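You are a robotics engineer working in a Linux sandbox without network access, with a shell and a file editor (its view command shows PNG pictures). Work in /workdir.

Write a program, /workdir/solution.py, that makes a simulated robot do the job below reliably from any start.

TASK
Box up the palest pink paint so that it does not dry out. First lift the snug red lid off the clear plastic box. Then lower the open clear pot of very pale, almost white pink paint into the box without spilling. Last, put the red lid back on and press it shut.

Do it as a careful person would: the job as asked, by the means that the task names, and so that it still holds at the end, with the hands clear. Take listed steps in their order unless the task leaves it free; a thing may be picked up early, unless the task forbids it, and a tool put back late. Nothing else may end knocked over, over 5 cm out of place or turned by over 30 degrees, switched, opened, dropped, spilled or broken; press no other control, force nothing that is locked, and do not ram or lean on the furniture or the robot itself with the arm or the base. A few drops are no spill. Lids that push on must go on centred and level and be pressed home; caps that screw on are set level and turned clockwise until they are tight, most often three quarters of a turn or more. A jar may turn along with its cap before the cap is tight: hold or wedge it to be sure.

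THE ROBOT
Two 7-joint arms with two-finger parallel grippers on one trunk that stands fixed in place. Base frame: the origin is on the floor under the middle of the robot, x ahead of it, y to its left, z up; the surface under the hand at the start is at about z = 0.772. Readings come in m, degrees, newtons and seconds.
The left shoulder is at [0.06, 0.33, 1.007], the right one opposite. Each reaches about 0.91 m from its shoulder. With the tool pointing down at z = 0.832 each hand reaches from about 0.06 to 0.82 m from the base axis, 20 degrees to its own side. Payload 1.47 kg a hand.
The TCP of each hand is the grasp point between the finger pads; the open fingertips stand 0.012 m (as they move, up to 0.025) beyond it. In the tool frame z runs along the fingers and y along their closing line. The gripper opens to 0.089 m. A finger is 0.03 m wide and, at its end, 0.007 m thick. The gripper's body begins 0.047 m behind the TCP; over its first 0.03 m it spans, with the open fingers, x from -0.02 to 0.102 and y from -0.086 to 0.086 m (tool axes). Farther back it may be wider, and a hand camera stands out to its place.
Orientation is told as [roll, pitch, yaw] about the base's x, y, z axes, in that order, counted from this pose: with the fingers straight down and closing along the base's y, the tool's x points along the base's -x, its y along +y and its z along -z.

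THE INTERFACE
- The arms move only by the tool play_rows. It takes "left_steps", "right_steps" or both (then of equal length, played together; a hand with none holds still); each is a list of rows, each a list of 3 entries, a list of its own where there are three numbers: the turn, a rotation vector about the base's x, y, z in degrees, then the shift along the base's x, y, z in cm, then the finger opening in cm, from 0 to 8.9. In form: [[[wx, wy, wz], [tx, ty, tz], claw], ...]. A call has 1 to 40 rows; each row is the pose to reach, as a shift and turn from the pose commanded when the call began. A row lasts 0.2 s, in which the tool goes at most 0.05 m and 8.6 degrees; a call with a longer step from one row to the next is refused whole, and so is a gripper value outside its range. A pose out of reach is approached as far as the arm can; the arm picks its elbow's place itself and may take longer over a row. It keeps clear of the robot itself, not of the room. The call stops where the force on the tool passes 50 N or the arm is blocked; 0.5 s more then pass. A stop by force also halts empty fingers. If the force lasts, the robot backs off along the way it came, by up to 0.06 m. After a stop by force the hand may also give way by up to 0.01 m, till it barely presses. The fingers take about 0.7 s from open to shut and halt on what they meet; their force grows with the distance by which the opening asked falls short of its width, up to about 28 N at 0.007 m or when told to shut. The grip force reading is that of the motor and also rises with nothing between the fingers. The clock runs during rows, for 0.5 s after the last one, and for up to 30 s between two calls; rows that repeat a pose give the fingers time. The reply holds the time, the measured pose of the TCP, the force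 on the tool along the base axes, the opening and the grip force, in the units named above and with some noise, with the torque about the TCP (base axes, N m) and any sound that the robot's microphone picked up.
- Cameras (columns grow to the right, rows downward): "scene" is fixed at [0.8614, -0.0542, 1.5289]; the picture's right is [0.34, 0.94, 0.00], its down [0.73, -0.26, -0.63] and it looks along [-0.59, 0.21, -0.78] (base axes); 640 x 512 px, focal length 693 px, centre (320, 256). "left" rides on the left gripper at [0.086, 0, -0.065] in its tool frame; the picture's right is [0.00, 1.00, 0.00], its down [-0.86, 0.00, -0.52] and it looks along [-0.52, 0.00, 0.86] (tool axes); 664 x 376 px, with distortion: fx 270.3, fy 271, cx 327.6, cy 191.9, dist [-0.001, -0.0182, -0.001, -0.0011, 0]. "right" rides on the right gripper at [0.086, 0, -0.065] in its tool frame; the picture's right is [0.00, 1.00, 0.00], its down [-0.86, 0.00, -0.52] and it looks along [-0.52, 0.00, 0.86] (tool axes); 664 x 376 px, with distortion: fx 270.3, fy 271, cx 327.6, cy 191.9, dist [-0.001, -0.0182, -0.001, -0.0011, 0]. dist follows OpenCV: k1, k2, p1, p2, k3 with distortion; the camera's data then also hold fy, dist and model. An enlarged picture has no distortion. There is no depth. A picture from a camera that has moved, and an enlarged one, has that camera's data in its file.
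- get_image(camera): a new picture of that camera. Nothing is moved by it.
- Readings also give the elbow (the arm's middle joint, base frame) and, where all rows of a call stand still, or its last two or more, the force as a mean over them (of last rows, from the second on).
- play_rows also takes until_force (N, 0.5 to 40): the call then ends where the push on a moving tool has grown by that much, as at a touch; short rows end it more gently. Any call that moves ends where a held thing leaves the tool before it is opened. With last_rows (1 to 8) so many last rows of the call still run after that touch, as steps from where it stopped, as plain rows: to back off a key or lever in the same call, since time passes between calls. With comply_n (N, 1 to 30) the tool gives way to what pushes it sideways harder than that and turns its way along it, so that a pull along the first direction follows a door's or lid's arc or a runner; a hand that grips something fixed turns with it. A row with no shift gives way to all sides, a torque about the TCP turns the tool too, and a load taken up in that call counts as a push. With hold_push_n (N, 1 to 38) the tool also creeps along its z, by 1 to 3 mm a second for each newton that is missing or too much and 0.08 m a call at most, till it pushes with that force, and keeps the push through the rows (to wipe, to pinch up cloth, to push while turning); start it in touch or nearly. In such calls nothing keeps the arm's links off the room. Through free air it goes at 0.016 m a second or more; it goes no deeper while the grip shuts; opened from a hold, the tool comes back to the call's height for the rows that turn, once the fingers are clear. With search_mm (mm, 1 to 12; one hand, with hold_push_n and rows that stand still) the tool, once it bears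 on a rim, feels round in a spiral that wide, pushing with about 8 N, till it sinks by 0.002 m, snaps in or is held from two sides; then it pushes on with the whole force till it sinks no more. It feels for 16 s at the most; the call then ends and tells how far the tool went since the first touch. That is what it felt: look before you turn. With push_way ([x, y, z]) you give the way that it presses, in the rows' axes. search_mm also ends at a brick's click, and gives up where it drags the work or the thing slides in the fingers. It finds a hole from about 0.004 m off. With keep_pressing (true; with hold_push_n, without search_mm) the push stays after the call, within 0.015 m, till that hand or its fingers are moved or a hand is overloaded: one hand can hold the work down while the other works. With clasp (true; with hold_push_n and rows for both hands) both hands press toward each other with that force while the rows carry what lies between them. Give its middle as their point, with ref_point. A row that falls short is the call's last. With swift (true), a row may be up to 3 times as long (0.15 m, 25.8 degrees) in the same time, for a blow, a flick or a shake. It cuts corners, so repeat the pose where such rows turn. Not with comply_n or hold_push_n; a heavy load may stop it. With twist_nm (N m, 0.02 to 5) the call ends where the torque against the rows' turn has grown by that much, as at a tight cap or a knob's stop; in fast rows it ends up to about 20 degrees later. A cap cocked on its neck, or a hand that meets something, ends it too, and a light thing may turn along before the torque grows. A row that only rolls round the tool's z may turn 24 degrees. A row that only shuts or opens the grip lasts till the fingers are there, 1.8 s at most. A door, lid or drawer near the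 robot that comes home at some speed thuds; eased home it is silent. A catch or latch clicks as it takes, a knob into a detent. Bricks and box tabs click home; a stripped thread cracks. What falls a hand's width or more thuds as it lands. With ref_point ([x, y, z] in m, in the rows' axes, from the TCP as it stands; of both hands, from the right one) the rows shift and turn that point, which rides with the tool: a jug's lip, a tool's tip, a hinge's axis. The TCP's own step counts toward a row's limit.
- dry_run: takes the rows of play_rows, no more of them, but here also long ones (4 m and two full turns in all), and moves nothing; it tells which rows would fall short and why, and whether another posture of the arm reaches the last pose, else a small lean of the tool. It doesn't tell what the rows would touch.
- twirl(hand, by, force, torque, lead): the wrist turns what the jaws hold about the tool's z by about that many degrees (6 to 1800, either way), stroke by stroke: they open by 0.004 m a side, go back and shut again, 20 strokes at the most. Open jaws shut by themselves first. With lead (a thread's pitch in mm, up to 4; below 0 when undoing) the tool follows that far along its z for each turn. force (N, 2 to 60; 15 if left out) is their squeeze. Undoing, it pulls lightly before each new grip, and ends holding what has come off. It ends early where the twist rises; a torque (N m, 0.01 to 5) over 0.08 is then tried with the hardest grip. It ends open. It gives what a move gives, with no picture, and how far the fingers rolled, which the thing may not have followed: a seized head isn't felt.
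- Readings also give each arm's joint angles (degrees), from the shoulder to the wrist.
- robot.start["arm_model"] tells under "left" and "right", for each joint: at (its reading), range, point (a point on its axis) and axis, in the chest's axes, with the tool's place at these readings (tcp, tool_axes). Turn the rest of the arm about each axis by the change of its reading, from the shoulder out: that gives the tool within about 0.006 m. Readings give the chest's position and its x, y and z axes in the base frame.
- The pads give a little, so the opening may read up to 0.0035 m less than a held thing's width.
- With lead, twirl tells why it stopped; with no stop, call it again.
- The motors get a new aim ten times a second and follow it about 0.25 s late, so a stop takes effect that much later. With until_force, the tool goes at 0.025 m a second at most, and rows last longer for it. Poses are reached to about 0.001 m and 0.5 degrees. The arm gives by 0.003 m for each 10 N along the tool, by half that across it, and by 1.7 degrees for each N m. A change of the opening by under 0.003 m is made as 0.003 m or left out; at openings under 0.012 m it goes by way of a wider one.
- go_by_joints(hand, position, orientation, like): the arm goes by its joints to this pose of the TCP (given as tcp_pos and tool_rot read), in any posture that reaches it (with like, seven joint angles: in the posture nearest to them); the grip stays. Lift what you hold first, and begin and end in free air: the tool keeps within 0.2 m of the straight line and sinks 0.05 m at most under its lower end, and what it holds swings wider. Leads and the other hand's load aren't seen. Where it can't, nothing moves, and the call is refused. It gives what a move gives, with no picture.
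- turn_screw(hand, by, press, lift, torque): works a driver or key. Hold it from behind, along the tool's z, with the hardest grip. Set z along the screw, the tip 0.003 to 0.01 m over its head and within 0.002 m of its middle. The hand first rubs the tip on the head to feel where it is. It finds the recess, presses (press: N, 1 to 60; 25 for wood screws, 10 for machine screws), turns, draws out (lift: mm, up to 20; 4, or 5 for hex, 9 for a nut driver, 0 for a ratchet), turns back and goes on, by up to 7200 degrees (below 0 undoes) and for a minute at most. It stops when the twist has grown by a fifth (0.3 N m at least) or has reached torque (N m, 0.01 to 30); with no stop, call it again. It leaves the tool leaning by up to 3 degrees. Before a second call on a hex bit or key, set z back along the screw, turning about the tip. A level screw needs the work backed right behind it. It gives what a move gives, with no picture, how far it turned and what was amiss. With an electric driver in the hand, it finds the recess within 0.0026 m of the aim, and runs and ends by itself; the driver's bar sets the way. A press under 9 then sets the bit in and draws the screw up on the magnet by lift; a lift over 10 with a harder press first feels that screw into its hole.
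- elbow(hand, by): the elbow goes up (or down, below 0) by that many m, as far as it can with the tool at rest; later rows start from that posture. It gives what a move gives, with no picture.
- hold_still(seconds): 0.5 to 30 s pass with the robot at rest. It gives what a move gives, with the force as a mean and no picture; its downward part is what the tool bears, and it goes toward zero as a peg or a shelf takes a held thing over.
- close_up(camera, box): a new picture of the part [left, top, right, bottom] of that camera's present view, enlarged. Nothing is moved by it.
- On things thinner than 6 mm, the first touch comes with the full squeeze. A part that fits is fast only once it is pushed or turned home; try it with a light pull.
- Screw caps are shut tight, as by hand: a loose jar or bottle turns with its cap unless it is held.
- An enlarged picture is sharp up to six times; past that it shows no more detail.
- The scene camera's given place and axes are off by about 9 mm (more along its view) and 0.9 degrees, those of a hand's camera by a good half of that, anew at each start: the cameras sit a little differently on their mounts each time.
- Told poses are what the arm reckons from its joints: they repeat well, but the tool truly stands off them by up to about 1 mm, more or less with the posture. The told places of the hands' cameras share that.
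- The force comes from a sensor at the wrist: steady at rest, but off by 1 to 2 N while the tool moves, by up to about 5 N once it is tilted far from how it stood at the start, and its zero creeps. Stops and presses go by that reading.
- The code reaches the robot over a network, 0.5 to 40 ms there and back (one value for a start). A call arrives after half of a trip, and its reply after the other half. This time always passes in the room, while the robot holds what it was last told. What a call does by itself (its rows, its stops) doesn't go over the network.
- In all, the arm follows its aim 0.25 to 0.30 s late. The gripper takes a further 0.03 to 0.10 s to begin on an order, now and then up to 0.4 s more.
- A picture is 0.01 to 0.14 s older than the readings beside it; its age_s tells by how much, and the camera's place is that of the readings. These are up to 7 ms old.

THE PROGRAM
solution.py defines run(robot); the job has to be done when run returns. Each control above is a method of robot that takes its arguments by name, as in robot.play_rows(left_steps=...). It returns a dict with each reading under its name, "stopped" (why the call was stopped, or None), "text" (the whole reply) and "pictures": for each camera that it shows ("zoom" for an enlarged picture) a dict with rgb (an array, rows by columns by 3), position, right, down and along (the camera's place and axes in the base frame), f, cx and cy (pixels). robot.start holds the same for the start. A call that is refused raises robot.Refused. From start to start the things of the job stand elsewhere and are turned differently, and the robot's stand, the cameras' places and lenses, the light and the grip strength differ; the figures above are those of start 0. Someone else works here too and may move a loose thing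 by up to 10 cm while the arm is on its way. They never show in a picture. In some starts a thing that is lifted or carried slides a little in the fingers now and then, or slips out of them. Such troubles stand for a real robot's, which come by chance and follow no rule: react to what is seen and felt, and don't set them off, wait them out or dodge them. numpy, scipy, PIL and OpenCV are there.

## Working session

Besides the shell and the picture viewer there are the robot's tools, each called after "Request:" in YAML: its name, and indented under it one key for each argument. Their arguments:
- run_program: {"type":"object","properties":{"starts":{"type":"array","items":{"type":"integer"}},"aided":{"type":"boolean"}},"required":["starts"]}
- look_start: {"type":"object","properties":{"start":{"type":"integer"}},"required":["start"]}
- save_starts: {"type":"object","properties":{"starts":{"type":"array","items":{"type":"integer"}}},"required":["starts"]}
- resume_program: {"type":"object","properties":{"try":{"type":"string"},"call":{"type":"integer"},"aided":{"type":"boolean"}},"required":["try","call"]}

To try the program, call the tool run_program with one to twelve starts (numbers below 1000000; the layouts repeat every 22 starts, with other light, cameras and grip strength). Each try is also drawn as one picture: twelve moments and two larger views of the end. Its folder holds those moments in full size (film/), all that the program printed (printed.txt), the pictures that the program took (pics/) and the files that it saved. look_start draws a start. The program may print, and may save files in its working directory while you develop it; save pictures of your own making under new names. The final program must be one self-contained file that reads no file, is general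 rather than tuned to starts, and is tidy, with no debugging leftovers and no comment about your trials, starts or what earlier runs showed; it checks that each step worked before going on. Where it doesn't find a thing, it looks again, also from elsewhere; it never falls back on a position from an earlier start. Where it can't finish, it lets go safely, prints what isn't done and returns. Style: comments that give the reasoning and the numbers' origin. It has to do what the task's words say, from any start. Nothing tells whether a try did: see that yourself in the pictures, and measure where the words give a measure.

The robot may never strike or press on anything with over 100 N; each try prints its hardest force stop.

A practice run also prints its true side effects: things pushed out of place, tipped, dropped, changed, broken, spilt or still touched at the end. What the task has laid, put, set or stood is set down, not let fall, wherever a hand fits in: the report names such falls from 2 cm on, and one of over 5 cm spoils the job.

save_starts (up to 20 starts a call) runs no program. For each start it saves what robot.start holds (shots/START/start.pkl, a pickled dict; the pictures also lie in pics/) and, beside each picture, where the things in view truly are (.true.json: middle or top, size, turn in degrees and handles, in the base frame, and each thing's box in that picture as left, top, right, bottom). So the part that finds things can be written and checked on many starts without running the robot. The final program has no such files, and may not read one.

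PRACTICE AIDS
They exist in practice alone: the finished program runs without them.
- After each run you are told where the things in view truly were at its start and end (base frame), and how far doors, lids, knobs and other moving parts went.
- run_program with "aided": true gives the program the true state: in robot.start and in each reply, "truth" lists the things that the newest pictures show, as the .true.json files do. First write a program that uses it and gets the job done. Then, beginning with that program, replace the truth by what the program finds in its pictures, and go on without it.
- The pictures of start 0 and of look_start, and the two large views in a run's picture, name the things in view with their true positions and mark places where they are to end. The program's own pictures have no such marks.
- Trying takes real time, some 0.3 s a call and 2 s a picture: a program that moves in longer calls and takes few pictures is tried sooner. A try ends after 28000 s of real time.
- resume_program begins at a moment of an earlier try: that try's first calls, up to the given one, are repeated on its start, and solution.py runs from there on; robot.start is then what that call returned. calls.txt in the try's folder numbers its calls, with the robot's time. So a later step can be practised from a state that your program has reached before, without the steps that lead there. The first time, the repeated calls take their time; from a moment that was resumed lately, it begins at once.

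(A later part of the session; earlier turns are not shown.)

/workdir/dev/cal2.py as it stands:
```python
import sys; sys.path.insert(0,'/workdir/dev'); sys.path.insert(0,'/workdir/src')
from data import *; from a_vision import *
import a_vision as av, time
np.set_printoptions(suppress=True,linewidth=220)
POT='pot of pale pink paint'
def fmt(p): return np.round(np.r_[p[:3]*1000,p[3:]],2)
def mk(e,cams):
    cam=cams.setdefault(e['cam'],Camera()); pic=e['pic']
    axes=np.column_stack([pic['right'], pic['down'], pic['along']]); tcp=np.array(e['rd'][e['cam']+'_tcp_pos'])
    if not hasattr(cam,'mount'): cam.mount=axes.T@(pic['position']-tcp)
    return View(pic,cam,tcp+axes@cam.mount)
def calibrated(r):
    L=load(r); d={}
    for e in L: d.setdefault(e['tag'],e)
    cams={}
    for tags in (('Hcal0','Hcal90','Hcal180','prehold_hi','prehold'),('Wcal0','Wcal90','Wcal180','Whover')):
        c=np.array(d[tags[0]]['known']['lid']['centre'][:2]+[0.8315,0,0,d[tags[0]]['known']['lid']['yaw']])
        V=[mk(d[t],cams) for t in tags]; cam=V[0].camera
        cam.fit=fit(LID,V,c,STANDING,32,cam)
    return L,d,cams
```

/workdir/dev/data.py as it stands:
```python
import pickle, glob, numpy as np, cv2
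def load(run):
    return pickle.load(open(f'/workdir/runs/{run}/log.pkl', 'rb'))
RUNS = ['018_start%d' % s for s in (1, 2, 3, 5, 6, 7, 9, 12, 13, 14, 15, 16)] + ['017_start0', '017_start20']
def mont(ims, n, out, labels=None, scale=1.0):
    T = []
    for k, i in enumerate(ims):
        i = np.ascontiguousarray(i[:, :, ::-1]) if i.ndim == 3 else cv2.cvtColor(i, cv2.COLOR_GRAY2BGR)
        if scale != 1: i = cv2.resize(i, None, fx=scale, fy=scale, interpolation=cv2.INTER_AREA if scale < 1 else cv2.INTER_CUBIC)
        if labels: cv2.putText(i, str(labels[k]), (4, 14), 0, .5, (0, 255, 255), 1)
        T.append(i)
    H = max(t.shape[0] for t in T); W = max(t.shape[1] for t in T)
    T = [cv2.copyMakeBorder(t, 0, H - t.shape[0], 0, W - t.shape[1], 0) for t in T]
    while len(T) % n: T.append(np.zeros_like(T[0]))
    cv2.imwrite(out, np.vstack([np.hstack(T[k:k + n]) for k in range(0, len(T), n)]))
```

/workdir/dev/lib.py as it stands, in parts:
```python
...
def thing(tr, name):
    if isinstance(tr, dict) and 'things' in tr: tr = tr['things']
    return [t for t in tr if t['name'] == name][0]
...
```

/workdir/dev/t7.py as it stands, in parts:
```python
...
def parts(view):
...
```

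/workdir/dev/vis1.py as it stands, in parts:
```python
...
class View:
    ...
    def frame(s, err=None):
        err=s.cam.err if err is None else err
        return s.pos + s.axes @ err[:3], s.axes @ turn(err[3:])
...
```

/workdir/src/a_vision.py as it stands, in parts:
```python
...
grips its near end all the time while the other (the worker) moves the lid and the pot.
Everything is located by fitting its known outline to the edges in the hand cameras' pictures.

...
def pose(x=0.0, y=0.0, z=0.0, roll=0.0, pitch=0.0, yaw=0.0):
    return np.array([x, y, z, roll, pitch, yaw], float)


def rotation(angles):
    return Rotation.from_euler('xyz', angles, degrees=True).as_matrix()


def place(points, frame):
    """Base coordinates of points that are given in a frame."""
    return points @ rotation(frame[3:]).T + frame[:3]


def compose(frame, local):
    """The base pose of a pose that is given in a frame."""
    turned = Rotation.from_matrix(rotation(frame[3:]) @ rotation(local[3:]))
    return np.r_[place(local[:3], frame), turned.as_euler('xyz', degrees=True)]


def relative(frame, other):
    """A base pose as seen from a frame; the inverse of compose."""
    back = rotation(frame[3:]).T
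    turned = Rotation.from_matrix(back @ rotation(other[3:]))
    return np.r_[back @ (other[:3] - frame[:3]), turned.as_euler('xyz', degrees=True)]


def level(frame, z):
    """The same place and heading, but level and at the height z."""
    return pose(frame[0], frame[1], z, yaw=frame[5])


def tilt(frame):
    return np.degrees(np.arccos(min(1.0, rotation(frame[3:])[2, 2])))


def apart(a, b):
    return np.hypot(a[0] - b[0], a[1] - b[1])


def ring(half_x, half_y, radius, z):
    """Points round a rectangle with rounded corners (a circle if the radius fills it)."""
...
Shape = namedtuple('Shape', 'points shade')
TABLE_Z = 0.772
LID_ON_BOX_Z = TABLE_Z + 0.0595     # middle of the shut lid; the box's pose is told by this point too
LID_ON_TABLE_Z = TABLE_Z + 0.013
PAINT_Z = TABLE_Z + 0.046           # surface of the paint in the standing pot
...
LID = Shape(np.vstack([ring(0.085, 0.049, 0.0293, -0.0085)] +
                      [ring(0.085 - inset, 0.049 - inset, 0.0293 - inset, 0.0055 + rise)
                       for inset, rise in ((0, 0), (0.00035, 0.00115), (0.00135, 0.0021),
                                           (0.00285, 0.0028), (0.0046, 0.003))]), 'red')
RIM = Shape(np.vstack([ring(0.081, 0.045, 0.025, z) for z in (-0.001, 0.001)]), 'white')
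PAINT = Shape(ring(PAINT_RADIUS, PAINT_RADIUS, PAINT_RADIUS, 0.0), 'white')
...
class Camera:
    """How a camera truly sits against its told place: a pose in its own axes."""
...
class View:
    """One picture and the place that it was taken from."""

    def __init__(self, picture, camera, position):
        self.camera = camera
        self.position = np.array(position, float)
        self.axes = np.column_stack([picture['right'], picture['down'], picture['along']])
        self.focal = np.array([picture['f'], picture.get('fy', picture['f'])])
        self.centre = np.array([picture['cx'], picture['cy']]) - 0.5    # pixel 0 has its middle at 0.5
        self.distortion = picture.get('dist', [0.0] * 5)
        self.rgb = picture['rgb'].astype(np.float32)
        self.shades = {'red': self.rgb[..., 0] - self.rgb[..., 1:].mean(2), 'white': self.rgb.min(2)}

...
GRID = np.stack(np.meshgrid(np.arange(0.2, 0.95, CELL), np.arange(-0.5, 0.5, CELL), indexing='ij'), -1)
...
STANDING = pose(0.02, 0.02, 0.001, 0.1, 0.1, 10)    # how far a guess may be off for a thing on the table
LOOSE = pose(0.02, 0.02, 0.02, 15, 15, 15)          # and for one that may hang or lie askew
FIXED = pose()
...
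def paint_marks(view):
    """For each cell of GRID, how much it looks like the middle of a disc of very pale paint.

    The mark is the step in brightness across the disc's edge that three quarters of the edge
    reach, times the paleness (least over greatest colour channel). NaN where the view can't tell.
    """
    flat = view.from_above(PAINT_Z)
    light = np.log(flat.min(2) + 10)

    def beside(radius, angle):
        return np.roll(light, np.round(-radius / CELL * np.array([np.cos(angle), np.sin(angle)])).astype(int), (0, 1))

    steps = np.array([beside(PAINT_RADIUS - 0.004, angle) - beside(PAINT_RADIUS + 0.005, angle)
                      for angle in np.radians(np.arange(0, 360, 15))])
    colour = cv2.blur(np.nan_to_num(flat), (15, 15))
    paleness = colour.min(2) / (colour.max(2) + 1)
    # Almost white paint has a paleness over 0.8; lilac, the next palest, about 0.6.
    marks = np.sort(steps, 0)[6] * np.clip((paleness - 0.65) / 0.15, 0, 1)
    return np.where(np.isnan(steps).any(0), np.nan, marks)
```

```bash
cd /workdir/dev && python3 - <<'E'
from cal2 import *
import json,glob
print({tuple(t['foot_top_z']) for f in glob.glob('/workdir/shots/*/pics/*.true.json') for t in json.load(open(f))['things'] if t['name'] in('odds box','rinse jar')})
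for r in RUNS[:12:2]:
    L=load(r); d={}
    for e in L: d.setdefault(e['tag'],e)
    for t in ('Hcal0','Hcal180','held','Wcal0','Wcal180','pothover','lidhover'):
        e=d[t]; print(r[4:],t,e['cam'],e['rd'][e['cam']+'_tcp_pos'],e['rd'][e['cam']+'_joint angles'])
st=pickle.load(open('/workdir/shots/3/start.pkl','rb')); print([j['range'] for j in st['arm_model']['left']['joints']] if 'joints' in st['arm_model']['left'] else st['arm_model']['left'])
print(d['held']['rd']['text'][:1500])
E
```

```text
{(0.772, 0.833), (0.772, 0.872)}
start1 Hcal0 left [0.5006, -0.0492, 1.0009] [48.6, 21.3, -9.9, 83.9, 3.8, 75.1, -141.5]
start1 Hcal180 left [0.5003, -0.0492, 1.0008] [67.6, 24.5, -34.7, 83.6, 14.2, 76.4, 31.9]
start1 held left [0.4702, -0.0494, 0.7999] [92.9, 36.3, -36.7, 124.5, -101.3, 40.0, 159.8]
start1 Wcal0 right [0.5213, -0.1091, 1.0013] [43.7, 7.0, -19.1, 103.3, 2.3, 69.8, -156.3]
start1 Wcal180 right [0.5205, -0.1098, 1.0007] [53.7, 7.8, -30.0, 103.1, 4.2, 70.5, 22.3]
start1 pothover right [0.6613, -0.1711, 0.9299] [34.5, 34.6, -27.6, 78.9, 16.0, 70.5, 5.7]
start1 lidhover right [0.5339, 0.0441, 0.8652] [52.9, 30.6, -16.9, 94.5, 8.1, 53.8, 33.4]
start3 Hcal0 left [0.5499, -0.0002, 1.0002] [40.6, 23.7, -8.9, 80.4, 4.0, 76.4, -148.5]
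start3 Hcal180 left [0.5502, 0.0002, 1.0005] [59.6, 26.8, -34.3, 80.4, 15.0, 77.4, 25.0]
start3 held left [0.5195, -0.0, 0.7991] [84.1, 35.6, -36.5, 125.5, -114.5, 38.6, 166.8]
start3 Wcal0 right [0.5713, -0.0583, 1.0] [41.9, 21.5, -17.4, 84.6, 6.3, 75.0, -155.9]
start3 Wcal180 right [0.5711, -0.0578, 1.0003] [63.1, 26.9, -46.0, 84.2, 19.7, 77.1, 16.1]
start3 pothover right [0.6348, -0.1139, 0.9312] [41.7, 32.8, -28.6, 81.8, 15.9, 69.4, -78.7]
start3 lidhover right [0.582, 0.0919, 0.865] [62.1, 49.6, -36.4, 69.9, 27.2, 66.4, 26.2]
start6 Hcal0 right [0.4499, -0.05, 0.9997] [43.8, 0.5, -8.2, 111.1, 0.1, 68.0, -144.5]
start6 Hcal180 right [0.45, -0.0504, 1.0002] [41.3, 1.0, -5.7, 110.2, 0.1, 69.1, 35.7]
start6 held right [0.4204, -0.0506, 0.8] [25.7, 20.7, 32.4, 147.7, -117.8, 69.9, 160.6]
start6 Wcal0 left [0.472, 0.0087, 1.001] [46.6, 9.0, -9.2, 100.5, 1.3, 70.5, -142.8]
start6 Wcal180 left [0.4711, 0.0095, 1.0006] [57.6, 9.5, -21.5, 100.5, 4.0, 70.9, 34.9]
start6 pothover left [0.5573, 0.0599, 0.9298] [41.8, 21.0, -15.4, 96.6, 5.6, 63.6, -65.2]
start6 lidhover left [0.482, -0.1433, 0.8653] [64.3, 37.1, -20.2, 84.8, 11.4, 57.7, 42.1]
start9 Hcal0 right [0.4508, 0.0, 0.9999] [47.8, 7.0, -8.1, 103.2, 1.1, 70.0, -140.5]
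start9 Hcal180 right [0.4507, -0.0004, 0.9999] [51.9, 7.1, -12.5, 103.1, 1.8, 70.1, 38.9]
start9 held right [0.4208, -0.0008, 0.799] [56.8, 22.5, 5.7, 139.0, -109.7, 62.2, 160.2]
start9 Wcal0 left [0.4719, 0.0621, 0.9998] [47.2, 3.1, -14.5, 108.0, 0.8, 69.0, -147.6]
start9 Wcal180 left [0.4719, 0.0619, 0.9996] [46.9, 3.1, -14.3, 108.0, 1.0, 69.0, 32.6]
start9 pothover left [0.5211, 0.1408, 0.9295] [37.0, 7.8, -15.3, 114.2, 2.6, 58.4, -69.5]
start9 lidhover left [0.4815, -0.0957, 0.865] [60.6, 30.0, -17.5, 95.5, 7.9, 53.7, 39.9]
start13 Hcal0 right [0.5, -0.0499, 0.9997] [40.3, 9.0, -8.4, 100.7, 1.3, 70.5, -148.5]
start13 Hcal180 right [0.4999, -0.0505, 1.0004] [46.8, 9.2, -15.5, 100.6, 2.5, 70.7, 30.7]
start13 held right [0.4699, -0.0503, 0.7997] [47.6, 20.9, 3.6, 141.4, -121.3, 58.8, 163.0]
start13 Wcal0 left [0.5205, 0.0107, 1.0002] [48.0, 17.3, -15.9, 90.0, 5.1, 73.5, -148.6]
start13 Wcal180 left [0.5205, 0.0111, 1.0003] [66.4, 20.1, -38.3, 90.2, 12.6, 74.1, 26.6]
start13 pothover left [0.5608, 0.0613, 0.9312] [49.5, 22.4, -25.1, 96.0, 10.2, 64.1, -68.7]
start13 lidhover left [0.5301, -0.1462, 0.8658] [65.9, 47.9, -31.5, 70.4, 22.7, 65.6, 35.6]
start15 Hcal0 right [0.4496, -0.0011, 0.9997] [52.5, 6.6, -13.2, 103.9, 1.9, 69.5, -141.3]
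start15 Hcal180 right [0.4496, -0.0002, 1.0001] [56.2, 7.2, -16.8, 103.0, 1.8, 70.4, 39.2]
start15 held right [0.4195, -0.001, 0.7993] [59.9, 22.5, 2.8, 138.9, -109.1, 61.8, 160.6]
start15 Wcal0 left [0.4699, 0.0601, 1.0009] [47.5, 2.8, -14.3, 108.2, 0.5, 68.9, -146.9]
start15 Wcal180 left [0.4697, 0.0603, 0.9999] [46.8, 3.1, -13.7, 107.8, 0.6, 69.5, 33.0]
start15 pothover left [0.5073, 0.1228, 0.9299] [38.1, 6.5, -13.7, 115.6, 1.6, 57.9, -66.5]
start15 lidhover left [0.4826, -0.0927, 0.8663] [59.5, 29.4, -16.5, 95.9, 7.3, 53.6, 41.2]
{'at': [66.28, -29.69, -25.82, 113.42, -12.6, 93.67, -137.33], 'range': [[-175.0, 175.0], [-116.0, 118.0], [-175.0, 175.0], [-3.0, 181.0], [-175.0, 175.0], [-95.0, 178.0], [-175.0, 175.0]], 'point': [[0.06, 0.33, 0.0], [0.06, 0.33, 0.0], [0.0016, 0.4629, 0.2545], [0.0391, 0.4345, 0.2779], [0.2982, 0.2184, 0.3753], [0.2982, 0.2184, 0.3753], [0.3542, 0.167, 0.2783]], 'axis': [[0.0, 0.0, -1.0], [0.9155, 0.4022, 0.0], [0.1992, -0.4534, -0.8687], [0.6719, 0.7085, -0.2157], [-0.7337, 0.6764, -0.0637], [0.6777, 0.7353, 0.0021], [-0.0013, -0.0017, 1.0]], 'slides': [False, False, False, False, False, False, False], 'tcp': [0.3544, 0.1673, 0.1285], 'tool_axes': [[-1.0, -0.0001, -0.0013], [-0.0001, 1.0, 0.0017], [0.0013, 0.0017, -1.0]]}
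time_s: 18.3
left_tcp_pos: [0.5197, 0.2997, 1.05]
left_tool_rot: [0.1, 0.1, -0.1]
left_ft_force: [0.0, -0.2, 0.3]
left_mean force: [-0.02, -0.35, 0.31]
left_wrist_torque: [0.04, 0.0, 0.0]
left_gripper_width: 0.0888
left_grasp_force: 0.0
left_joint angles: [36.3, -4.2, -31.3, 107.2, -2.4, 76.5, -174.5]
left_elbow: [0.095, 0.3381, 1.3019]
right_tcp_pos: [0.4195, -0.001, 0.7993]
right_tool_rot: [0.3, 68.2, -180.0]
right_ft_force: [0.0, 0.3, -0.3]
right_mean force: [-0.32, 0.01, 0.01]
right_wrist_torque: [-0.03, -0.06, -0.01]
right_gripper_width: 0.0787
right_grasp_force: 27.8
right_joint angles: [59.9, 22.5, 2.8, 138.9, -109.1, 61.8, 160.6]
right_elbow: [0.1381, -0.1901, 1.2579]
right joints allow a turn about the tool's z of: [10.0, -340.0]
chest position: [0.0001, -0.0, 1.0071]
chest axes: [[1.0, 0.0, 0.0], [0.0, 1.0, 0.0], [0.0, 0.0, 1.0]]
```

```bash
cd /workdir/src && python3 - <<'E'
s=open('a_vision.py').read()
s=s.replace("RIM = Shape(np.vstack([ring(0.081, 0.045, 0.025, z) for z in (-0.001, 0.001)]), 'white')",
"# The bead round the open box's mouth, as it shows against the darker table.\nRIM = Shape(np.vstack([ring(0.0816, 0.0451, 0.0264, z) for z in (-0.0016, 0.0002)]), 'white')")
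s=s.replace("""    # Almost white paint has a paleness over 0.8; lilac, the next palest, about 0.6.
    marks = np.sort(steps, 0)[6] * np.clip((paleness - 0.65) / 0.15, 0, 1)
    return np.where(np.isnan(steps).any(0), np.nan, marks)
""","""    # Almost white paint has a paleness over 0.85; lilac and light blue, the next palest, under 0.7.
    marks = np.sort(steps, 0)[6] * np.clip((paleness - 0.7) / 0.15, 0, 1)
    return np.where(np.isnan(steps).any(0), np.nan, marks)


def find_paint(views, near, within):
    \"\"\"Pose of the palest paint's surface in an upright pot within that distance of a place, or None.

    Glare on the steel table is white and round too, but it shifts from view to view, so marks are averaged.
    \"\"\"
    marks = np.array([paint_marks(view) for view in views])
    witnesses = np.isfinite(marks).sum(0)
    mean = np.nansum(marks, 0) / np.maximum(witnesses, min(2, len(views)))
    mean[np.linalg.norm(GRID - near[:2], axis=2) > within] = 0
    cell = np.unravel_index(np.argmax(mean), mean.shape)
    if mean[cell] < 0.18:       # the paint is a fifth lighter than the pot's wall at the least
        return None
    found = fit(PAINT, views, pose(*GRID[cell], PAINT_Z), pose(0.005, 0.005), reach=8)
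    return found.pose if found.support.max() > 0.3 else None    # the pot's own rim blurs part of the edge
""")
open('a_vision.py','w').write(s)
E
cat > b_hand.py <<'E'


# -------------------------------------------------------------------------------------- moving

OPEN, SHUT = 8.9, 0.0       # finger openings in cm
CLEAR_Z = 0.92              # with the TCP this high, the fingertips pass over everything on the table


class Hand:
    """One arm with its gripper and camera."""

    def __init__(self, robot, name):
        self.robot, self.name = robot, name
        self.side = 1 if name == 'left' else -1
        self.camera = Camera()
        self.opening = OPEN
        self.reply = robot.start
        # Rows count from the pose last commanded, so that is tracked; the measured one lags by a millimetre.
        self.aim = self.measured()
        picture = robot.start['pictures'][name]
        axes = np.array([picture['right'], picture['down'], picture['along']])
        self.mount = axes @ (picture['position'] - self.aim[:3])

    def read(self, what):
        return np.array(self.reply[f'{self.name}_{what}'])

    def measured(self):
        return self.unwound(np.r_[self.read('tcp_pos'), self.read('tool_rot')])

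    def width(self):
        return float(self.read('gripper_width'))

    def heard(self, sound):
        return sound in str(self.reply.get('heard', ''))

    def unwound(self, target):
        """The pose with its yaw in the one turn that the wrist can make: -50 to 310 degrees to its own side."""
        return np.r_[target[:5], self.side * ((self.side * target[5] + 50) % 360 - 50)]

    def path(self, stops, step, turn):
        poses = [self.aim]
        for stop in map(self.unwound, stops):
            way = stop - poses[-1]
            count = int(np.ceil(max(np.linalg.norm(way[:3]) / step, np.linalg.norm(way[3:]) / turn, 1)))
            poses += list(np.linspace(poses[-1], stop, count + 1)[1:])
        return poses[1:]

    def rows(self, poses):
        back = rotation(self.aim[3:]).T
        return {f'{self.name}_steps': [
            [Rotation.from_matrix(rotation(row[3:]) @ back).as_rotvec(degrees=True).tolist(),
             (100 * (row[:3] - self.aim[:3])).tolist(), self.opening] for row in poses]}

    def go(self, *stops, opening=None, step=0.04, turn=7.5, rest=0, **options):
        """Move through the poses by step m and turn degrees a row. False if stopped or out of reach."""
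        self.opening = self.opening if opening is None else opening
        poses = self.path(stops, step, turn)
        poses += poses[-1:] * rest
        # A call's rotation vectors must stay under half a turn, which 23 rows do.
        for part in np.array_split(poses, np.ceil(len(poses) / 23)):
            self.reply = self.robot.play_rows(**self.rows(part), **options)
            if self.reply['stopped'] or any('out of reach' in key for key in self.reply):
                self.aim = self.measured()
                return False
            self.aim = part[-1]
        return True

    def shift(self, rise, **options):
        return self.go(self.aim + pose(z=rise), **options)

    def travel(self, target, **options):
        """Go up, across and down, clear of the things on the table."""
        z = max(CLEAR_Z, min(self.aim[2], target[2]))
        corners = [np.r_[end[:2], z, end[3:]] for end in (self.aim, target) if end[2] < z - 0.005]
        return self.go(*corners, target, **options)

    def touch(self, target, force, step=0.002):
        """Creep toward the pose till something pushes back with that force. False if nothing does."""
        return not self.go(target, step=step, until_force=force) and 'force' in (self.reply['stopped'] or '')

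    def grip(self, opening):
        self.go(self.aim, opening=opening, rest=1)
        return self.width()

    def reaches(self, *stops):
        return 'every row is in reach' in self.robot.dry_run(**self.rows(self.path(stops, 0.3, 45)))

    def stand_aside(self):
        """Wait high on the hand's own side, in a posture with every joint far from its ends."""
        target = pose(0.5, self.side * 0.36, 1.05, yaw=self.side * 90)
        if self.aim[2] < 1.0:
            self.shift(1.0 - self.aim[2])
        try:
            self.reply = self.robot.go_by_joints(hand=self.name, position=target[:3].tolist(),
                                                 orientation=target[3:].tolist(), like=[20, 10, -20, 100, 5, 70, -90])
            self.aim = self.measured()
        except self.robot.Refused:
            self.go(target)

    def look(self):
        self.reply = self.robot.get_image(camera=self.name)
        picture = self.reply['pictures'][self.name]
        axes = np.column_stack([picture['right'], picture['down'], picture['along']])
        # Reckoned from the TCP, so that what is seen and what is commanded share their errors.
        return View(picture, self.camera, self.read('tcp_pos') + axes @ self.mount)

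    def look_at(self, thing, yaw=180, pitch=15, aside=0.0):
        """Look from 0.17 m above, where a thing of the lid's size lies between fingers and picture's edge."""
        self.travel(compose(pose(*thing[:3], pitch=pitch, yaw=yaw), pose(-0.03, aside, 0.17)))
        return self.look()
E
cat > c_job.py <<'E'


# ------------------------------------------------------------------------------------- the job

class Unfinished(Exception):
    """A step failed for good."""


# The holder's poses in the box's frame. It comes in 22 degrees above the level, which keeps its body
# off the table, and takes the side walls 27 mm above the table, below the lid's skirt.
HOLD_HIGH = pose(-0.120, 0, 0.0885, pitch=68, yaw=180)
HOLD_NEAR = pose(-0.112, 0, -0.0135, pitch=68, yaw=180)
HOLD = pose(-0.060, 0, -0.0325, pitch=68, yaw=180)

# The lid is wider than the jaws open, so the worker pinches its raised border (12 mm wide, 4 mm high)
# on a long side. Nearly shut fingers end 25.5 mm beyond the TCP; the lid's sunken top is at 4.5 mm.
BORDER_Y = 0.043
FINGERS_ON_LID_Z = 0.030
ASTRIDE = 2.4               # cm: leaves 6 mm on either side of the border
LID_LIFT = 0.024            # the lid's far flap reaches 19 mm below the box's rim
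PARK_Y = 0.135              # leaves 4 cm between lid and box, room for a finger

POT_GRIP_Z = TABLE_Z + 0.033    # above the pot's centre of gravity, below its lip
POT_LIFT = 0.075                # the box is 61 mm tall


class Job:
    def __init__(self, robot):
        self.robot = robot
        self.hands = [Hand(robot, 'left'), Hand(robot, 'right')]
        self.worker, self.holder = self.hands
        self.box = self.lid = self.pot = self.box_at_first = None
        self.holding_box = False
        self.lid_is_shut = True

    # Finding things

    def scene(self):
        picture = self.robot.get_image(camera='scene')['pictures']['scene']
        return View(picture, Camera(), picture['position'])

    def spot_box(self):
        """Get both arms out of the way and find the red lid roughly, with whichever camera shows it best."""
        for hand in sorted(self.hands, key=lambda hand: -hand.side * hand.aim[1]):
            hand.stand_aside()
        views = [self.scene()]
        for hand in self.hands * 2:
            fits = [found for found in map(find_lid, views) if found and found.support[0] > 0.4]
            if fits:
                self.lid = level(max(fits, key=lambda found: found.support[0]).pose, LID_ON_BOX_Z)
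                return
            views = [hand.look(), hand.look_at(pose(0.55, hand.side * 0.1, 0.92), yaw=0, pitch=0)]
            hand.stand_aside()
        raise Unfinished('no red lid is to be seen')

    def calibrate(self, hand):
        """See the shut lid from three sides, which tells its place and the camera's mount error apart."""
        for _ in range(3):
            views, places = [], []
            for yaw, pitch, aside in ((0, 0, 0.05), (90, 0, 0), (180, 20, 0)):
                views.append(hand.look_at(self.lid, hand.side * yaw, pitch, hand.side * aside))
                found = find_lid(views[-1])
                if found:
                    self.lid = level(found.pose, LID_ON_BOX_Z)
                    places.append(self.lid)
            if places:
                found = fit(LID, views, np.median(places, 0), STANDING, reach=48, camera=hand.camera)
                if found.support.min() > 0.6:
                    self.lid = found.pose
                    return views
            hand.camera.error = pose()      # the views disagree: the box may have been moved meanwhile
        raise Unfinished(f'the {hand.name} camera gives no steady sight of the lid')

    def survey(self):
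        """Find lid and pot, and make the hand that is nearer to the pot the worker."""
        self.spot_box()
        views = []
        for hand in self.hands:
            views += self.calibrate(hand)
            hand.stand_aside()
        self.box_at_first = self.lid
        self.pot = find_paint(views, self.lid, 0.5)
        for hand in self.hands:
            if self.pot is None:
                self.pot = self.search_pot(hand, self.lid + pose(0.05, hand.side * 0.15), 0.4)
                hand.stand_aside()
        if self.pot is None:
            raise Unfinished('no pot of almost white paint is to be seen')
        if self.pot[1] < 0:
            self.holder, self.worker = self.hands

    def search_pot(self, hand, near, within):
        views = [hand.look_at(pose(near[0], near[1], PAINT_Z + 0.03), hand.side * yaw, pitch)
                 for yaw, pitch in ((60, 0), (120, 15))]
        return find_paint(views, near, within)

    def locate_lid(self, hand):
        """Look down on where the lid was last seen, and follow it up if it lies elsewhere."""
        beside = iter((0.12, -0.24, 0.12))
        for _ in range(6):
            aimed = level(self.lid, max(self.lid[2], 0.81))
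            found = find_lid(hand.look_at(aimed)) or find_lid(self.scene())
            if found is None:
                self.lid = aimed + pose(y=next(beside, 0))
                continue
            self.lid = found.pose
            self.lid[2] = np.clip(self.lid[2], LID_ON_TABLE_Z - 0.005, LID_ON_BOX_Z + 0.04)
            if found.support[0] > 0.65 and apart(self.lid, aimed) < 0.03 and max(found.doubt[:3]) < 0.001:
                return
        raise Unfinished('the lid is lost from sight')

    def lid_still_there(self, hand, spread):
        """Refine the lid's pose from a new picture; False if it no longer lies where it did."""
        found = fit(LID, [hand.look()], self.lid, spread)
        if found.support[0] < 0.6 or apart(found.pose, self.lid) > 0.006:
            return False
        self.lid = found.pose
        return True

    def measure_box(self):
        """Refine the open box's pose from its rim in the holder's picture."""
        found = fit(RIM, [self.holder.look()], self.box, pose(0.005, 0.005, 0.001, 0.3, 0.3, 3))
        if found.support[0] > 0.7:
            self.box = found.pose

    # Holding the box

    def hold_box(self):
        holder = self.holder
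        for _ in range(4):
            self.locate_lid(holder)
            self.lid = level(self.lid, LID_ON_BOX_Z)
            if all(holder.go(compose(self.lid, stop)) and self.lid_still_there(holder, STANDING)
                   for stop in (HOLD_HIGH, HOLD_NEAR)):
                arrived = holder.go(compose(self.lid, HOLD_NEAR), compose(self.lid, HOLD), step=0.01, until_force=4)
                # The box is 79 mm wide at that height.
                self.holding_box = True
                if arrived and abs(holder.grip(SHUT) - 0.079) < 0.005 and self.lid_still_there(holder, STANDING):
                    self.box = self.lid
                    return
                self.release_box()
        raise Unfinished('the box could not be gripped')

    def release_box(self):
        self.holder.grip(OPEN)
        box = compose(self.holder.aim, relative(HOLD, pose()))
        self.holder.go(compose(box, HOLD_NEAR), compose(box, HOLD_HIGH), step=0.02)
        self.holding_box = False

    def tie_cameras(self):
        """Make the holder's camera agree with the worker's on the shut lid.

        Each arm has its own error of about a millimetre, as much as the lid has play on the box.
        From here on all poses are the worker's, and the holder's camera is a fixed one among them.
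        """
        views = [self.worker.look_at(self.lid)]
        self.worker.go(compose(self.lid, pose(-0.02, self.worker.side * BORDER_Y, 0.08, yaw=180)), opening=ASTRIDE)
        views += [self.worker.look(), self.holder.look()]
        found = fit(LID, views[:2], self.lid, STANDING)
        tied = fit(LID, views[2:], found.pose, FIXED, reach=32, camera=self.holder.camera)
        if min(*found.support, *tied.support) < 0.5:
            raise Unfinished('the two hand cameras disagree about the lid')
        self.box = self.lid = found.pose
        pot = find_paint(views, self.pot, 0.13)
        self.pot = self.pot if pot is None else pot

    # Moving the lid

    def lid_on_box(self):
        return self.lid[2] > LID_ON_BOX_Z - 0.008

    def has_lid(self):
        return self.worker.opening == SHUT and 0.007 < self.worker.width() < 0.017

    def drop_grip(self):
        """Open the fingers just off the lid's border and draw them up."""
        self.worker.grip(ASTRIDE - 0.2)
        self.worker.shift(0.03, step=0.015)

    def pinch_lid(self):
        """Take the lid by its border from wherever it lies. False if that failed and it must be found anew."""
        worker = self.worker
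        if tilt(self.lid) > 14 and not self.lid_on_box():
            self.drag_lid_flat()
            return False
        offset = relative(self.box, self.lid)[1]
        side = worker.side
        if self.lid_on_box() and abs(offset) > 0.005:
            side = -np.sign(offset)     # the other side overhangs the box and would tip at a touch
        elif not self.lid_on_box() and abs(offset) < PARK_Y - 0.01:
            side = np.sign(offset)      # no room for a finger between lid and box
        # A loose lid hangs best from its middle; a shut one is pulled nearer to the holder, for less leverage.
        grip = pose(-0.03 if self.lid_is_shut else 0.0, side * BORDER_Y, FINGERS_ON_LID_Z, yaw=180)
        hover = compose(self.lid, grip + pose(z=0.05))
        worker.travel(hover, opening=ASTRIDE)
        if not self.lid_still_there(worker, STANDING if self.lid_is_shut else LOOSE):
            return False
        worker.go(compose(self.lid, grip + pose(z=0.009)))
        if worker.touch(compose(self.lid, grip - pose(z=0.008)), 2.2):
            worker.grip(SHUT)
            if self.has_lid():
                return True
        self.drop_grip()
        return False

    def drag_lid_flat(self):
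        """A lid that leans on the box is drawn off it by its low border, with the shut fingertips."""
        worker = self.worker
        turned = rotation(self.lid[3:])
        away = turned[:2, 2] / np.linalg.norm(turned[:2, 2])
        downhill = turned[:2, :2].T @ away
        # 22 mm in from the edge, just inside the border; the shut fingertips are 14 mm thick and touch on their inner edge.
        spot = place(np.r_[downhill / max(abs(downhill) / [0.063, 0.027]), 0.0045], self.lid)
        start = pose(*(spot[:2] + 0.007 * away), spot[2] + 0.0245, yaw=np.degrees(np.arctan2(away[1], away[0])) % 180 + 90)
        worker.travel(start + pose(z=0.012), opening=SHUT)
        if worker.touch(start - pose(z=0.01), 2.2):
            end = worker.aim + pose(*(0.07 * away))
            end[2] = LID_ON_TABLE_Z + FINGERS_ON_LID_Z - 0.002
            worker.go(end, step=0.005, until_force=15)
        worker.shift(0.04)
        self.lid = level(self.lid + pose(*(0.05 * away)), LID_ON_TABLE_Z)

    def pull_lid_off(self):
        """Pull the pinched lid straight up while the holder presses the box on the table with about 10 N."""
        worker, holder = self.worker, self.holder
        standing, box_width = holder.aim, holder.width()
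        worker.shift(0, rest=1)
        holder.shift(-0.0045, step=0.002, rest=1)
        worker.shift(LID_LIFT, step=0.003)
        popped = worker.heard('pop')
        holder.go(standing)
        if abs(holder.width() - box_width) > 0.003:
            raise Unfinished('the box slid in the holding hand')
        if popped or (self.has_lid() and worker.read('ft_force')[2] > -4):
            self.lid_is_shut = False

    def parking_place(self):
        """Beside the box, clear of the pot, and else toward where the box stood: the table is free there."""
        def drawback(spot):
            crowding = max(0.0, 0.06 - np.linalg.norm(np.maximum(abs(relative(spot, self.pot)[:2]) - [0.119, 0.083], 0)))
            return 5 * crowding + apart(spot, self.box_at_first) - 0.05 * apart(spot, self.pot)
        # On the table the lid rests on its far flap, which lifts that end by 3.3 degrees.
        return min((compose(level(self.box, LID_ON_TABLE_Z), pose(y=y, pitch=-3.3)) for y in (PARK_Y, -PARK_Y)), key=drawback)

    def take_lid_off(self):
        worker = self.worker
        for _ in range(6):
            if self.pinch_lid():
                grip = relative(self.lid, worker.aim)
                if self.lid_is_shut:
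                    self.pull_lid_off()
                else:
                    worker.shift(self.box[2] + LID_LIFT + FINGERS_ON_LID_Z - worker.aim[2], step=0.02)
                if self.has_lid() and not self.lid_is_shut:
                    self.lid = self.parking_place()
                    down = compose(self.lid, grip)
                    above = np.r_[down[:2], worker.aim[2], down[3:]]
                    if worker.go(above, down + pose(z=0.012), step=0.025):
                        worker.touch(down - pose(z=0.006), 2)
                self.drop_grip()
            self.locate_lid(worker)
            if self.lid[2] < LID_ON_TABLE_Z + 0.008:
                self.lid_is_shut = False
                self.measure_box()
                return
        raise Unfinished('the lid would not come off the box')

    def align_lid(self, grip, height):
        """Bring the held lid level and centred to that height over its seat; it may have slid in the pinch.

        Gives the tool's pose in the lid's frame, or None if the lid is gone.
        """
        worker = self.worker
        target = compose(self.box, pose(z=height))
        for _ in range(4):
            worker.go(compose(target, grip), step=0.01)
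            if not self.has_lid():
                return None
            found = fit(LID, [worker.look(), self.holder.look()], target, LOOSE, reach=32)
            if found.support.max() < 0.5:
                return None
            self.lid = found.pose
            grip = relative(self.lid, worker.aim)
            if tilt(grip) > 20:
                return None
            error = relative(target, self.lid)
            if max(abs(error[:2])) < 0.0005 and abs(error[2]) < 0.0015 and tilt(error) < 1 and abs(error[5]) < 0.4:
                break
        return grip

    def lay_lid_on(self):
        """One go at carrying the pinched lid to the box and laying it into its seat."""
        worker = self.worker
        grip = relative(self.lid, worker.aim)
        above = compose(compose(self.box, pose(z=LID_LIFT + 0.004)), grip)
        worker.go(np.r_[worker.aim[:2], above[2], worker.aim[3:]], above, step=0.025)
        # First all clear, then with the skirt 3 mm over the rim.
        for height in (LID_LIFT + 0.004, 0.013):
            if grip is not None and self.has_lid():
                grip = self.align_lid(grip, height)
        if grip is not None and self.has_lid():
            # Until it is pressed, the lid rests 2 mm above its seat.
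            self.lid = compose(self.box, pose(z=0.004))
            worker.go(compose(self.lid, grip), step=0.003, until_force=3)
        self.drop_grip()

    def lid_lies_in_seat(self):
        found = fit(LID, [self.worker.look(), self.holder.look()], compose(self.box, pose(z=0.002)), LOOSE)
        error = relative(self.box, found.pose)
        if found.support.max() > 0.6 and error[2] < 0.0038 and tilt(error) < 1.8 and max(abs(error[:2])) < 0.003:
            self.lid = found.pose
            return True
        return False

    def press_lid(self):
        """Press on the middle with the shut fingertips, harder and harder, till the lid snaps home."""
        worker = self.worker
        middle = compose(self.box, pose(z=FINGERS_ON_LID_Z, yaw=180))
        worker.go(middle + pose(z=0.025), opening=SHUT, rest=3)
        worker.go(middle + pose(z=0.009))
        idle = worker.read('ft_force')[2]
        snapped = False
        if worker.touch(middle - pose(z=0.006), 2.5):
            # Arm, box and lid give by 0.65 mm a newton; the robot itself stops at 50 N.
            for _ in range(12):
                room = 46 - (worker.read('ft_force')[2] - idle)
                if snapped or room < 2:
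                    break
                worker.shift(-0.0005 * min(room, 10), step=0.002, rest=1)
                snapped = worker.heard('snap')
        worker.go(middle + pose(z=0.04), step=0.01)
        found = fit(LID, [worker.look(), self.holder.look()], self.box, LOOSE)
        self.lid = found.pose
        self.lid_is_shut = snapped or (found.support.max() > 0.6 and relative(self.box, self.lid)[2] < 0.0008)

    def put_lid_on(self):
        self.measure_box()
        for _ in range(7):
            self.locate_lid(self.worker)
            if self.pinch_lid():
                self.lay_lid_on()
                if self.lid_lies_in_seat():
                    self.press_lid()
                    if self.lid_is_shut:
                        return
        raise Unfinished('the lid would not snap shut')

    # Moving the pot

    def grip_pot(self):
        """Grip the pot from above, with the fingers passing along the box. False if it must be found anew."""
        worker = self.worker
        beside = relative(self.box, self.pot)
        yaw = self.box[5] + (worker.side * 90 if abs(beside[1]) > 0.09 and beside[0] < 0.13 else 180)

        def over_pot(z):
            return pose(self.pot[0], self.pot[1], z, pitch=pitch, yaw=yaw)

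        # A tool that leans back toward the robot reaches farther.
        for pitch in (0, 15, 28):
            if worker.reaches(over_pot(CLEAR_Z + 0.01), over_pot(POT_GRIP_Z)):
                break
        # The second look is with the fingertips 3 cm over the pot, as late as can be.
        for z, move in ((CLEAR_Z + 0.01, worker.travel), (POT_GRIP_Z + 0.065, worker.go)):
            move(over_pot(z), opening=OPEN)
            seen = find_paint([worker.look()], self.pot, 0.008)
            if seen is None:
                return False
            self.pot = seen
        if worker.go(over_pot(POT_GRIP_Z + 0.04), over_pot(POT_GRIP_Z), step=0.01, until_force=4):
            worker.grip(SHUT)
            if self.has_pot():
                return True
        worker.grip(OPEN)
        return False

    def has_pot(self):
        return self.worker.opening == SHUT and 0.055 < self.worker.width() < 0.072     # it tapers from 68 mm

    def lower_pot_in(self):
        """Carry the gripped pot upright and slowly over the rim and set it on the box's floor."""
        worker = self.worker
        # The fingers go along the box, where they have room, and 12 mm away from the holder.
        spot = compose(self.box, pose(0.012))
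        above = pose(spot[0], spot[1], POT_GRIP_Z + POT_LIFT, pitch=worker.aim[4], yaw=spot[5] + worker.side * 90)
        if worker.go(worker.aim + pose(z=POT_LIFT), above, step=0.012, turn=4.5):
            worker.touch(above - pose(z=POT_LIFT + 0.008), 3, step=0.005)
        worker.grip(8.2 if self.has_pot() else worker.opening)
        worker.shift(0.06, step=0.02)

    def put_pot_in(self):
        for _ in range(6):
            if self.grip_pot():
                self.lower_pot_in()
            self.worker.travel(np.r_[self.worker.aim[:2], 0.96, self.worker.aim[3:]], opening=OPEN)
            if find_paint([self.worker.look(), self.holder.look()], self.box, 0.04) is not None:
                return
            self.pot = self.search_pot(self.worker, self.pot, 0.25)
            if self.pot is None:
                raise Unfinished('the pot is not to be seen standing upright')
        raise Unfinished('the pot could not be put into the box')

    # The end

    def let_go(self):
        """Set down what the worker may still hold, and take both hands away."""
        worker = self.worker
        if self.has_lid() or self.has_pot():
            worker.touch(np.r_[worker.aim[:2], POT_GRIP_Z - 0.005, worker.aim[3:]], 2.5, step=0.004)
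            worker.grip(min(OPEN, 100 * worker.width() + 1.2))
        worker.stand_aside()
        if self.holding_box:
            self.release_box()


def run(robot):
    job = Job(robot)
    steps = [('find the box and the pot', job.survey), ('hold the box', job.hold_box),
             ('find the lid with the other hand', job.tie_cameras), ('lift the lid off', job.take_lid_off),
             ('lower the pot into the box', job.put_pot_in), ('put the lid on and press it shut', job.put_lid_on)]
    try:
        while steps:
            steps[0][1]()
            steps.pop(0)
        print('Done: the pot is in the box and the lid is shut.')
    except (Unfinished, robot.Refused) as reason:
        print(f'Stopped: {reason}. Not done: {"; ".join(name for name, _ in steps)}.')
    job.let_go()
E
cat > z_dev.py <<'E'


# ================================================================= development harness
import pickle as _pk, sys as _sys
np.set_printoptions(suppress=True, linewidth=200)
_LOG, _K, _T = [], {}, [0.0]
def _f(p): return 'None' if p is None else '[' + ' '.join('%.1f' % v for v in np.r_[np.array(p[:3]) * 1000, p[3:]]) + ']'
def _who():
    f = _sys._getframe(2); out = []
    while f is not None:
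        if isinstance(f.f_locals.get('self'), Job) and not f.f_code.co_name.startswith(('<', '_')): out.append(f.f_code.co_name)
        f = f.f_back
    return out[0] if out else '-'
_OUT = []
def _p(*a): _OUT.append(' '.join(str(x) for x in a))
class _Robot:
    def __init__(s, r): s.r = r; s.start = r.start; s.Refused = r.Refused; s.n = 0; s.up(r.start)
    def up(s, rep):
        for t in rep.get('truth') or []:
            if t['name'] in ('lid', 'odds box', 'pot of pale pink paint'):
                o = _K.get(t['name'])
                if o is None or np.linalg.norm(np.array(o['centre']) - t['centre']) > 0.0025 or abs(o['yaw'] - t['yaw']) > 1 or abs(o['tilt'] - t['tilt']) > 1:
                    _p('        TRUE', t['name'][:3], t['centre'], 'yaw', t['yaw'], 'tilt', t['tilt']); _K[t['name']] = t
    def __getattr__(s, name):
        def call(**kw):
            s.n += 1; who = _who()
            try: rep = getattr(s.r, name)(**kw)
            except s.Refused as e: _p(s.n, 'REFUSED', name, e); raise
            _T[0] = rep.get('time_s', _T[0])
            if name == 'get_image':
                c = kw['camera']; _LOG.append(dict(n=s.n, tag=who, cam=c, pic=rep['pictures'][c], truth=rep.get('truth'), known=dict(_K), rd={k: v for k, v in rep.items() if k not in ('pictures', 'truth')}))
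            elif name != 'dry_run':
                h = kw.get('hand') or ('left' if 'left_steps' in kw else 'right')
                _p('%3d %5.1f %s %s' % (s.n, _T[0], who, h[0]), _f(rep[h + '_tcp_pos'] + rep[h + '_tool_rot']), 'F', rep[h + '_ft_force'], 'w', rep[h + '_gripper_width'],
                   'STOP ' + rep['stopped'][:45] if rep['stopped'] else '', 'SHORT %s' % rep[h + '_joint angles'] if any('out of reach' in k for k in rep) else '', 'HEARD ' + str(rep['heard']) if rep.get('heard') else '',
                   rep[h + '_joint angles'] if name == 'go_by_joints' else '')
            s.up(rep); return rep
        return call
_fit, _find_lid, _find_paint, _quiet = fit, find_lid, find_paint, [0]
def fit(shape, views, guess, spread, reach=16, camera=None):
    f = _fit(shape, views, guess, spread, reach, camera)
    if not _quiet[0]: _p('      fit', _who(), len(_LOG) - 1, 'LID' if shape is LID else 'RIM' if shape is RIM else 'PAINT', _f(f.pose), 'vs guess', _f(relative(guess, f.pose)), np.round(f.support, 2), 'cam ' + _f(camera.error) if camera else '')
    return f
def find_lid(view):
    _quiet[0] = 1; f = _find_lid(view); _quiet[0] = 0
    _p('      find_lid', _who(), len(_LOG) - 1, f and (_f(f.pose), round(float(f.support[0]), 2), _f(f.doubt))); return f
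def find_paint(views, near, within):
    f = _find_paint(views, near, within)
    if f is None: _p('      NO PAINT', _who(), len(_LOG) - 1)
    return f
_run = run
def run(robot):
    try: _run(_Robot(robot))
    except Exception:
        import traceback; _p(traceback.format_exc()); print(traceback.format_exc()[-900:])
    finally:
        open('trace.txt', 'w').write('\n'.join(_OUT) + '\n'); _pk.dump(_LOG, open('log.pkl', 'wb')); print('t', _T[0])
E
cat > ../build.sh <<'E'
#!/bin/bash
# build.sh [extra dev parts...]
cd /workdir/src; cat a_vision.py b_hand.py c_job.py "$@" > ../solution.py; python3 -c "import ast;ast.parse(open('../solution.py').read())"
E
chmod +x ../build.sh; ../build.sh z_dev.py; wc ../solution.py
```

```text
  870  5103 42781 ../solution.py
```

Request:
run_program:
  starts: [3]
  aided: true

```text
start 3: the program ran to its end; ended at 7 s after 5 calls; force stops 0; side effects: none; picture: runs/019_start3/film.png
truly, at the start (base frame, m): odds box middle [0.58, 0.0, 0.802], turned 0.0 degrees; pot of pale pink paint middle [0.635, -0.114, 0.799], turned -95.0 degrees; lid middle [0.58, 0.0, 0.831], turned 0.0 degrees
truly, at the end (base frame, m): odds box middle [0.58, 0.0, 0.802], turned 0.0 degrees; pot of pale pink paint middle [0.635, -0.114, 0.799], turned -95.0 degrees; lid middle [0.58, 0.0, 0.831], turned 0.0 degrees; pot of violet paint middle [0.827, -0.045, 0.799], turned -143.0 degrees; pot of violet paint middle [0.821, 0.119, 0.799], turned -139.0 degrees; pot of violet paint middle [0.881, 0.062, 0.855], turned -121.0 degrees; rinse jar middle [0.81, -0.295, 0.822], turned -90.0 degrees; pot lid middle [0.881, 0.061, 0.822], turned -125.0 degrees; pot of violet paint middle [0.881, 0.061, 0.799],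 turned -125.0 degrees; pot of purple paint middle [0.903, -0.041, 0.799], turned -141.0 degrees; canvas middle [0.835, -0.45, 0.78], turned -88.0 degrees; pot of violet paint middle [0.898, 0.136, 0.799], turned -137.0 degrees; pot of violet paint middle [0.908, -0.133, 0.799], turned 28.0 degrees
un
    try: _run(_Robot(robot))
         ~~~~^^^^^^^^^^^^^^^
  File "solution.py", line 808, in run
    steps[0][1]()
    ~~~~~~~~~~~^^
  File "solution.py", line 464, in survey
    views += self.calibrate(hand)
             ~~~~~~~~~~~~~~^^^^^^
  File "solution.py", line 446, in calibrate
    views.append(hand.look_at(self.lid, hand.side * yaw, pitch, hand.side * aside))
                 ~~~~~~~~~~~~^^^^^^^^^^^^^^^^^^^^^^^^^^^^^^^^^^^^^^^^^^^^^^^^^^^^^
  File "solution.py", line 385, in look_at
    return self.look()
           ~~~~~~~~~^^
  File "solution.py", line 380, in look
    return View(picture, self.camera, self.read('tcp_pos') + axes @ self.mount)
                                      ~~~~~~~~~^^^^^^^^^^^
  File "solution.py", line 300, in read
    return np.array(self.reply[f'{self.name}_{what}'])
                    ~~~~~~~~~~^^^^^^^^^^^^^^^^^^^^^^^
KeyError: 'left_tcp_pos'

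t 7.5
```

```bash
cd /workdir/src && python3 - <<'E'
s=open('a_vision.py').read()
s=s.replace("""    def __init__(self, picture, camera, position):
        self.camera = camera
        self.position = np.array(position, float)""","""    def __init__(self, picture, camera):
        self.camera = camera
        self.position = np.array(picture['position'])""")
open('a_vision.py','w').write(s)
s=open('b_hand.py').read()
s=s.replace("""        picture = robot.start['pictures'][name]
        axes = np.array([picture['right'], picture['down'], picture['along']])
        self.mount = axes @ (picture['position'] - self.aim[:3])
""","")
a=s.index("        self.reply = self.robot.get_image"); b=s.index("    def look_at")
s=s[:a]+"        return View(self.robot.get_image(camera=self.name)['pictures'][self.name], self.camera)\n\n"+s[b:]
open('b_hand.py','w').write(s)
s=open('c_job.py').read()
s=s.replace("""        picture = self.robot.get_image(camera='scene')['pictures']['scene']
        return View(picture, Camera(), picture['position'])""","""        return View(self.robot.get_image(camera='scene')['pictures']['scene'], Camera())""")
open('c_job.py','w').write(s)
s=open('z_dev.py').read()
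s=s.replace("print('t', _T[0])","print('t', _T[0])")
open('z_dev.py','w').write(s)
E
../build.sh z_dev.py
```

```text
(no output)
```

Request:
run_program:
  starts: [3]
  aided: true

```text
start 3: the program ran to its end; ended at 154 s after 134 calls; force stops 0; side effects: none; picture: runs/020_start3/film.png
truly, at the start (base frame, m): odds box middle [0.58, 0.0, 0.802], turned 0.0 degrees; pot of pale pink paint middle [0.635, -0.114, 0.799], turned -95.0 degrees; lid middle [0.58, 0.0, 0.831], turned 0.0 degrees
truly, at the end (base frame, m): odds box middle [0.581, -0.001, 0.802], turned 0.0 degrees; pot of pale pink paint middle [0.593, -0.003, 0.803], turned -95.0 degrees; lid middle [0.581, -0.001, 0.831], turned 0.0 degrees; pot of violet paint middle [0.827, -0.045, 0.799], turned -143.0 degrees; rinse jar middle [0.81, -0.295, 0.822], turned -90.0 degrees; pot of violet paint middle [0.821, 0.119, 0.799], turned -139.0 degrees; pot of violet paint middle [0.881, 0.062, 0.855], turned -121.0 degrees; pot lid middle [0.881, 0.061, 0.822], turned -125.0 degrees; canvas middle [0.835, -0.45, 0.78], turned -88.0 degrees; pot of violet paint middle [0.881, 0.061, 0.799], turned -125.0 degrees
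Done: the pot is in the box and the lid is shut.
t 154.1
```

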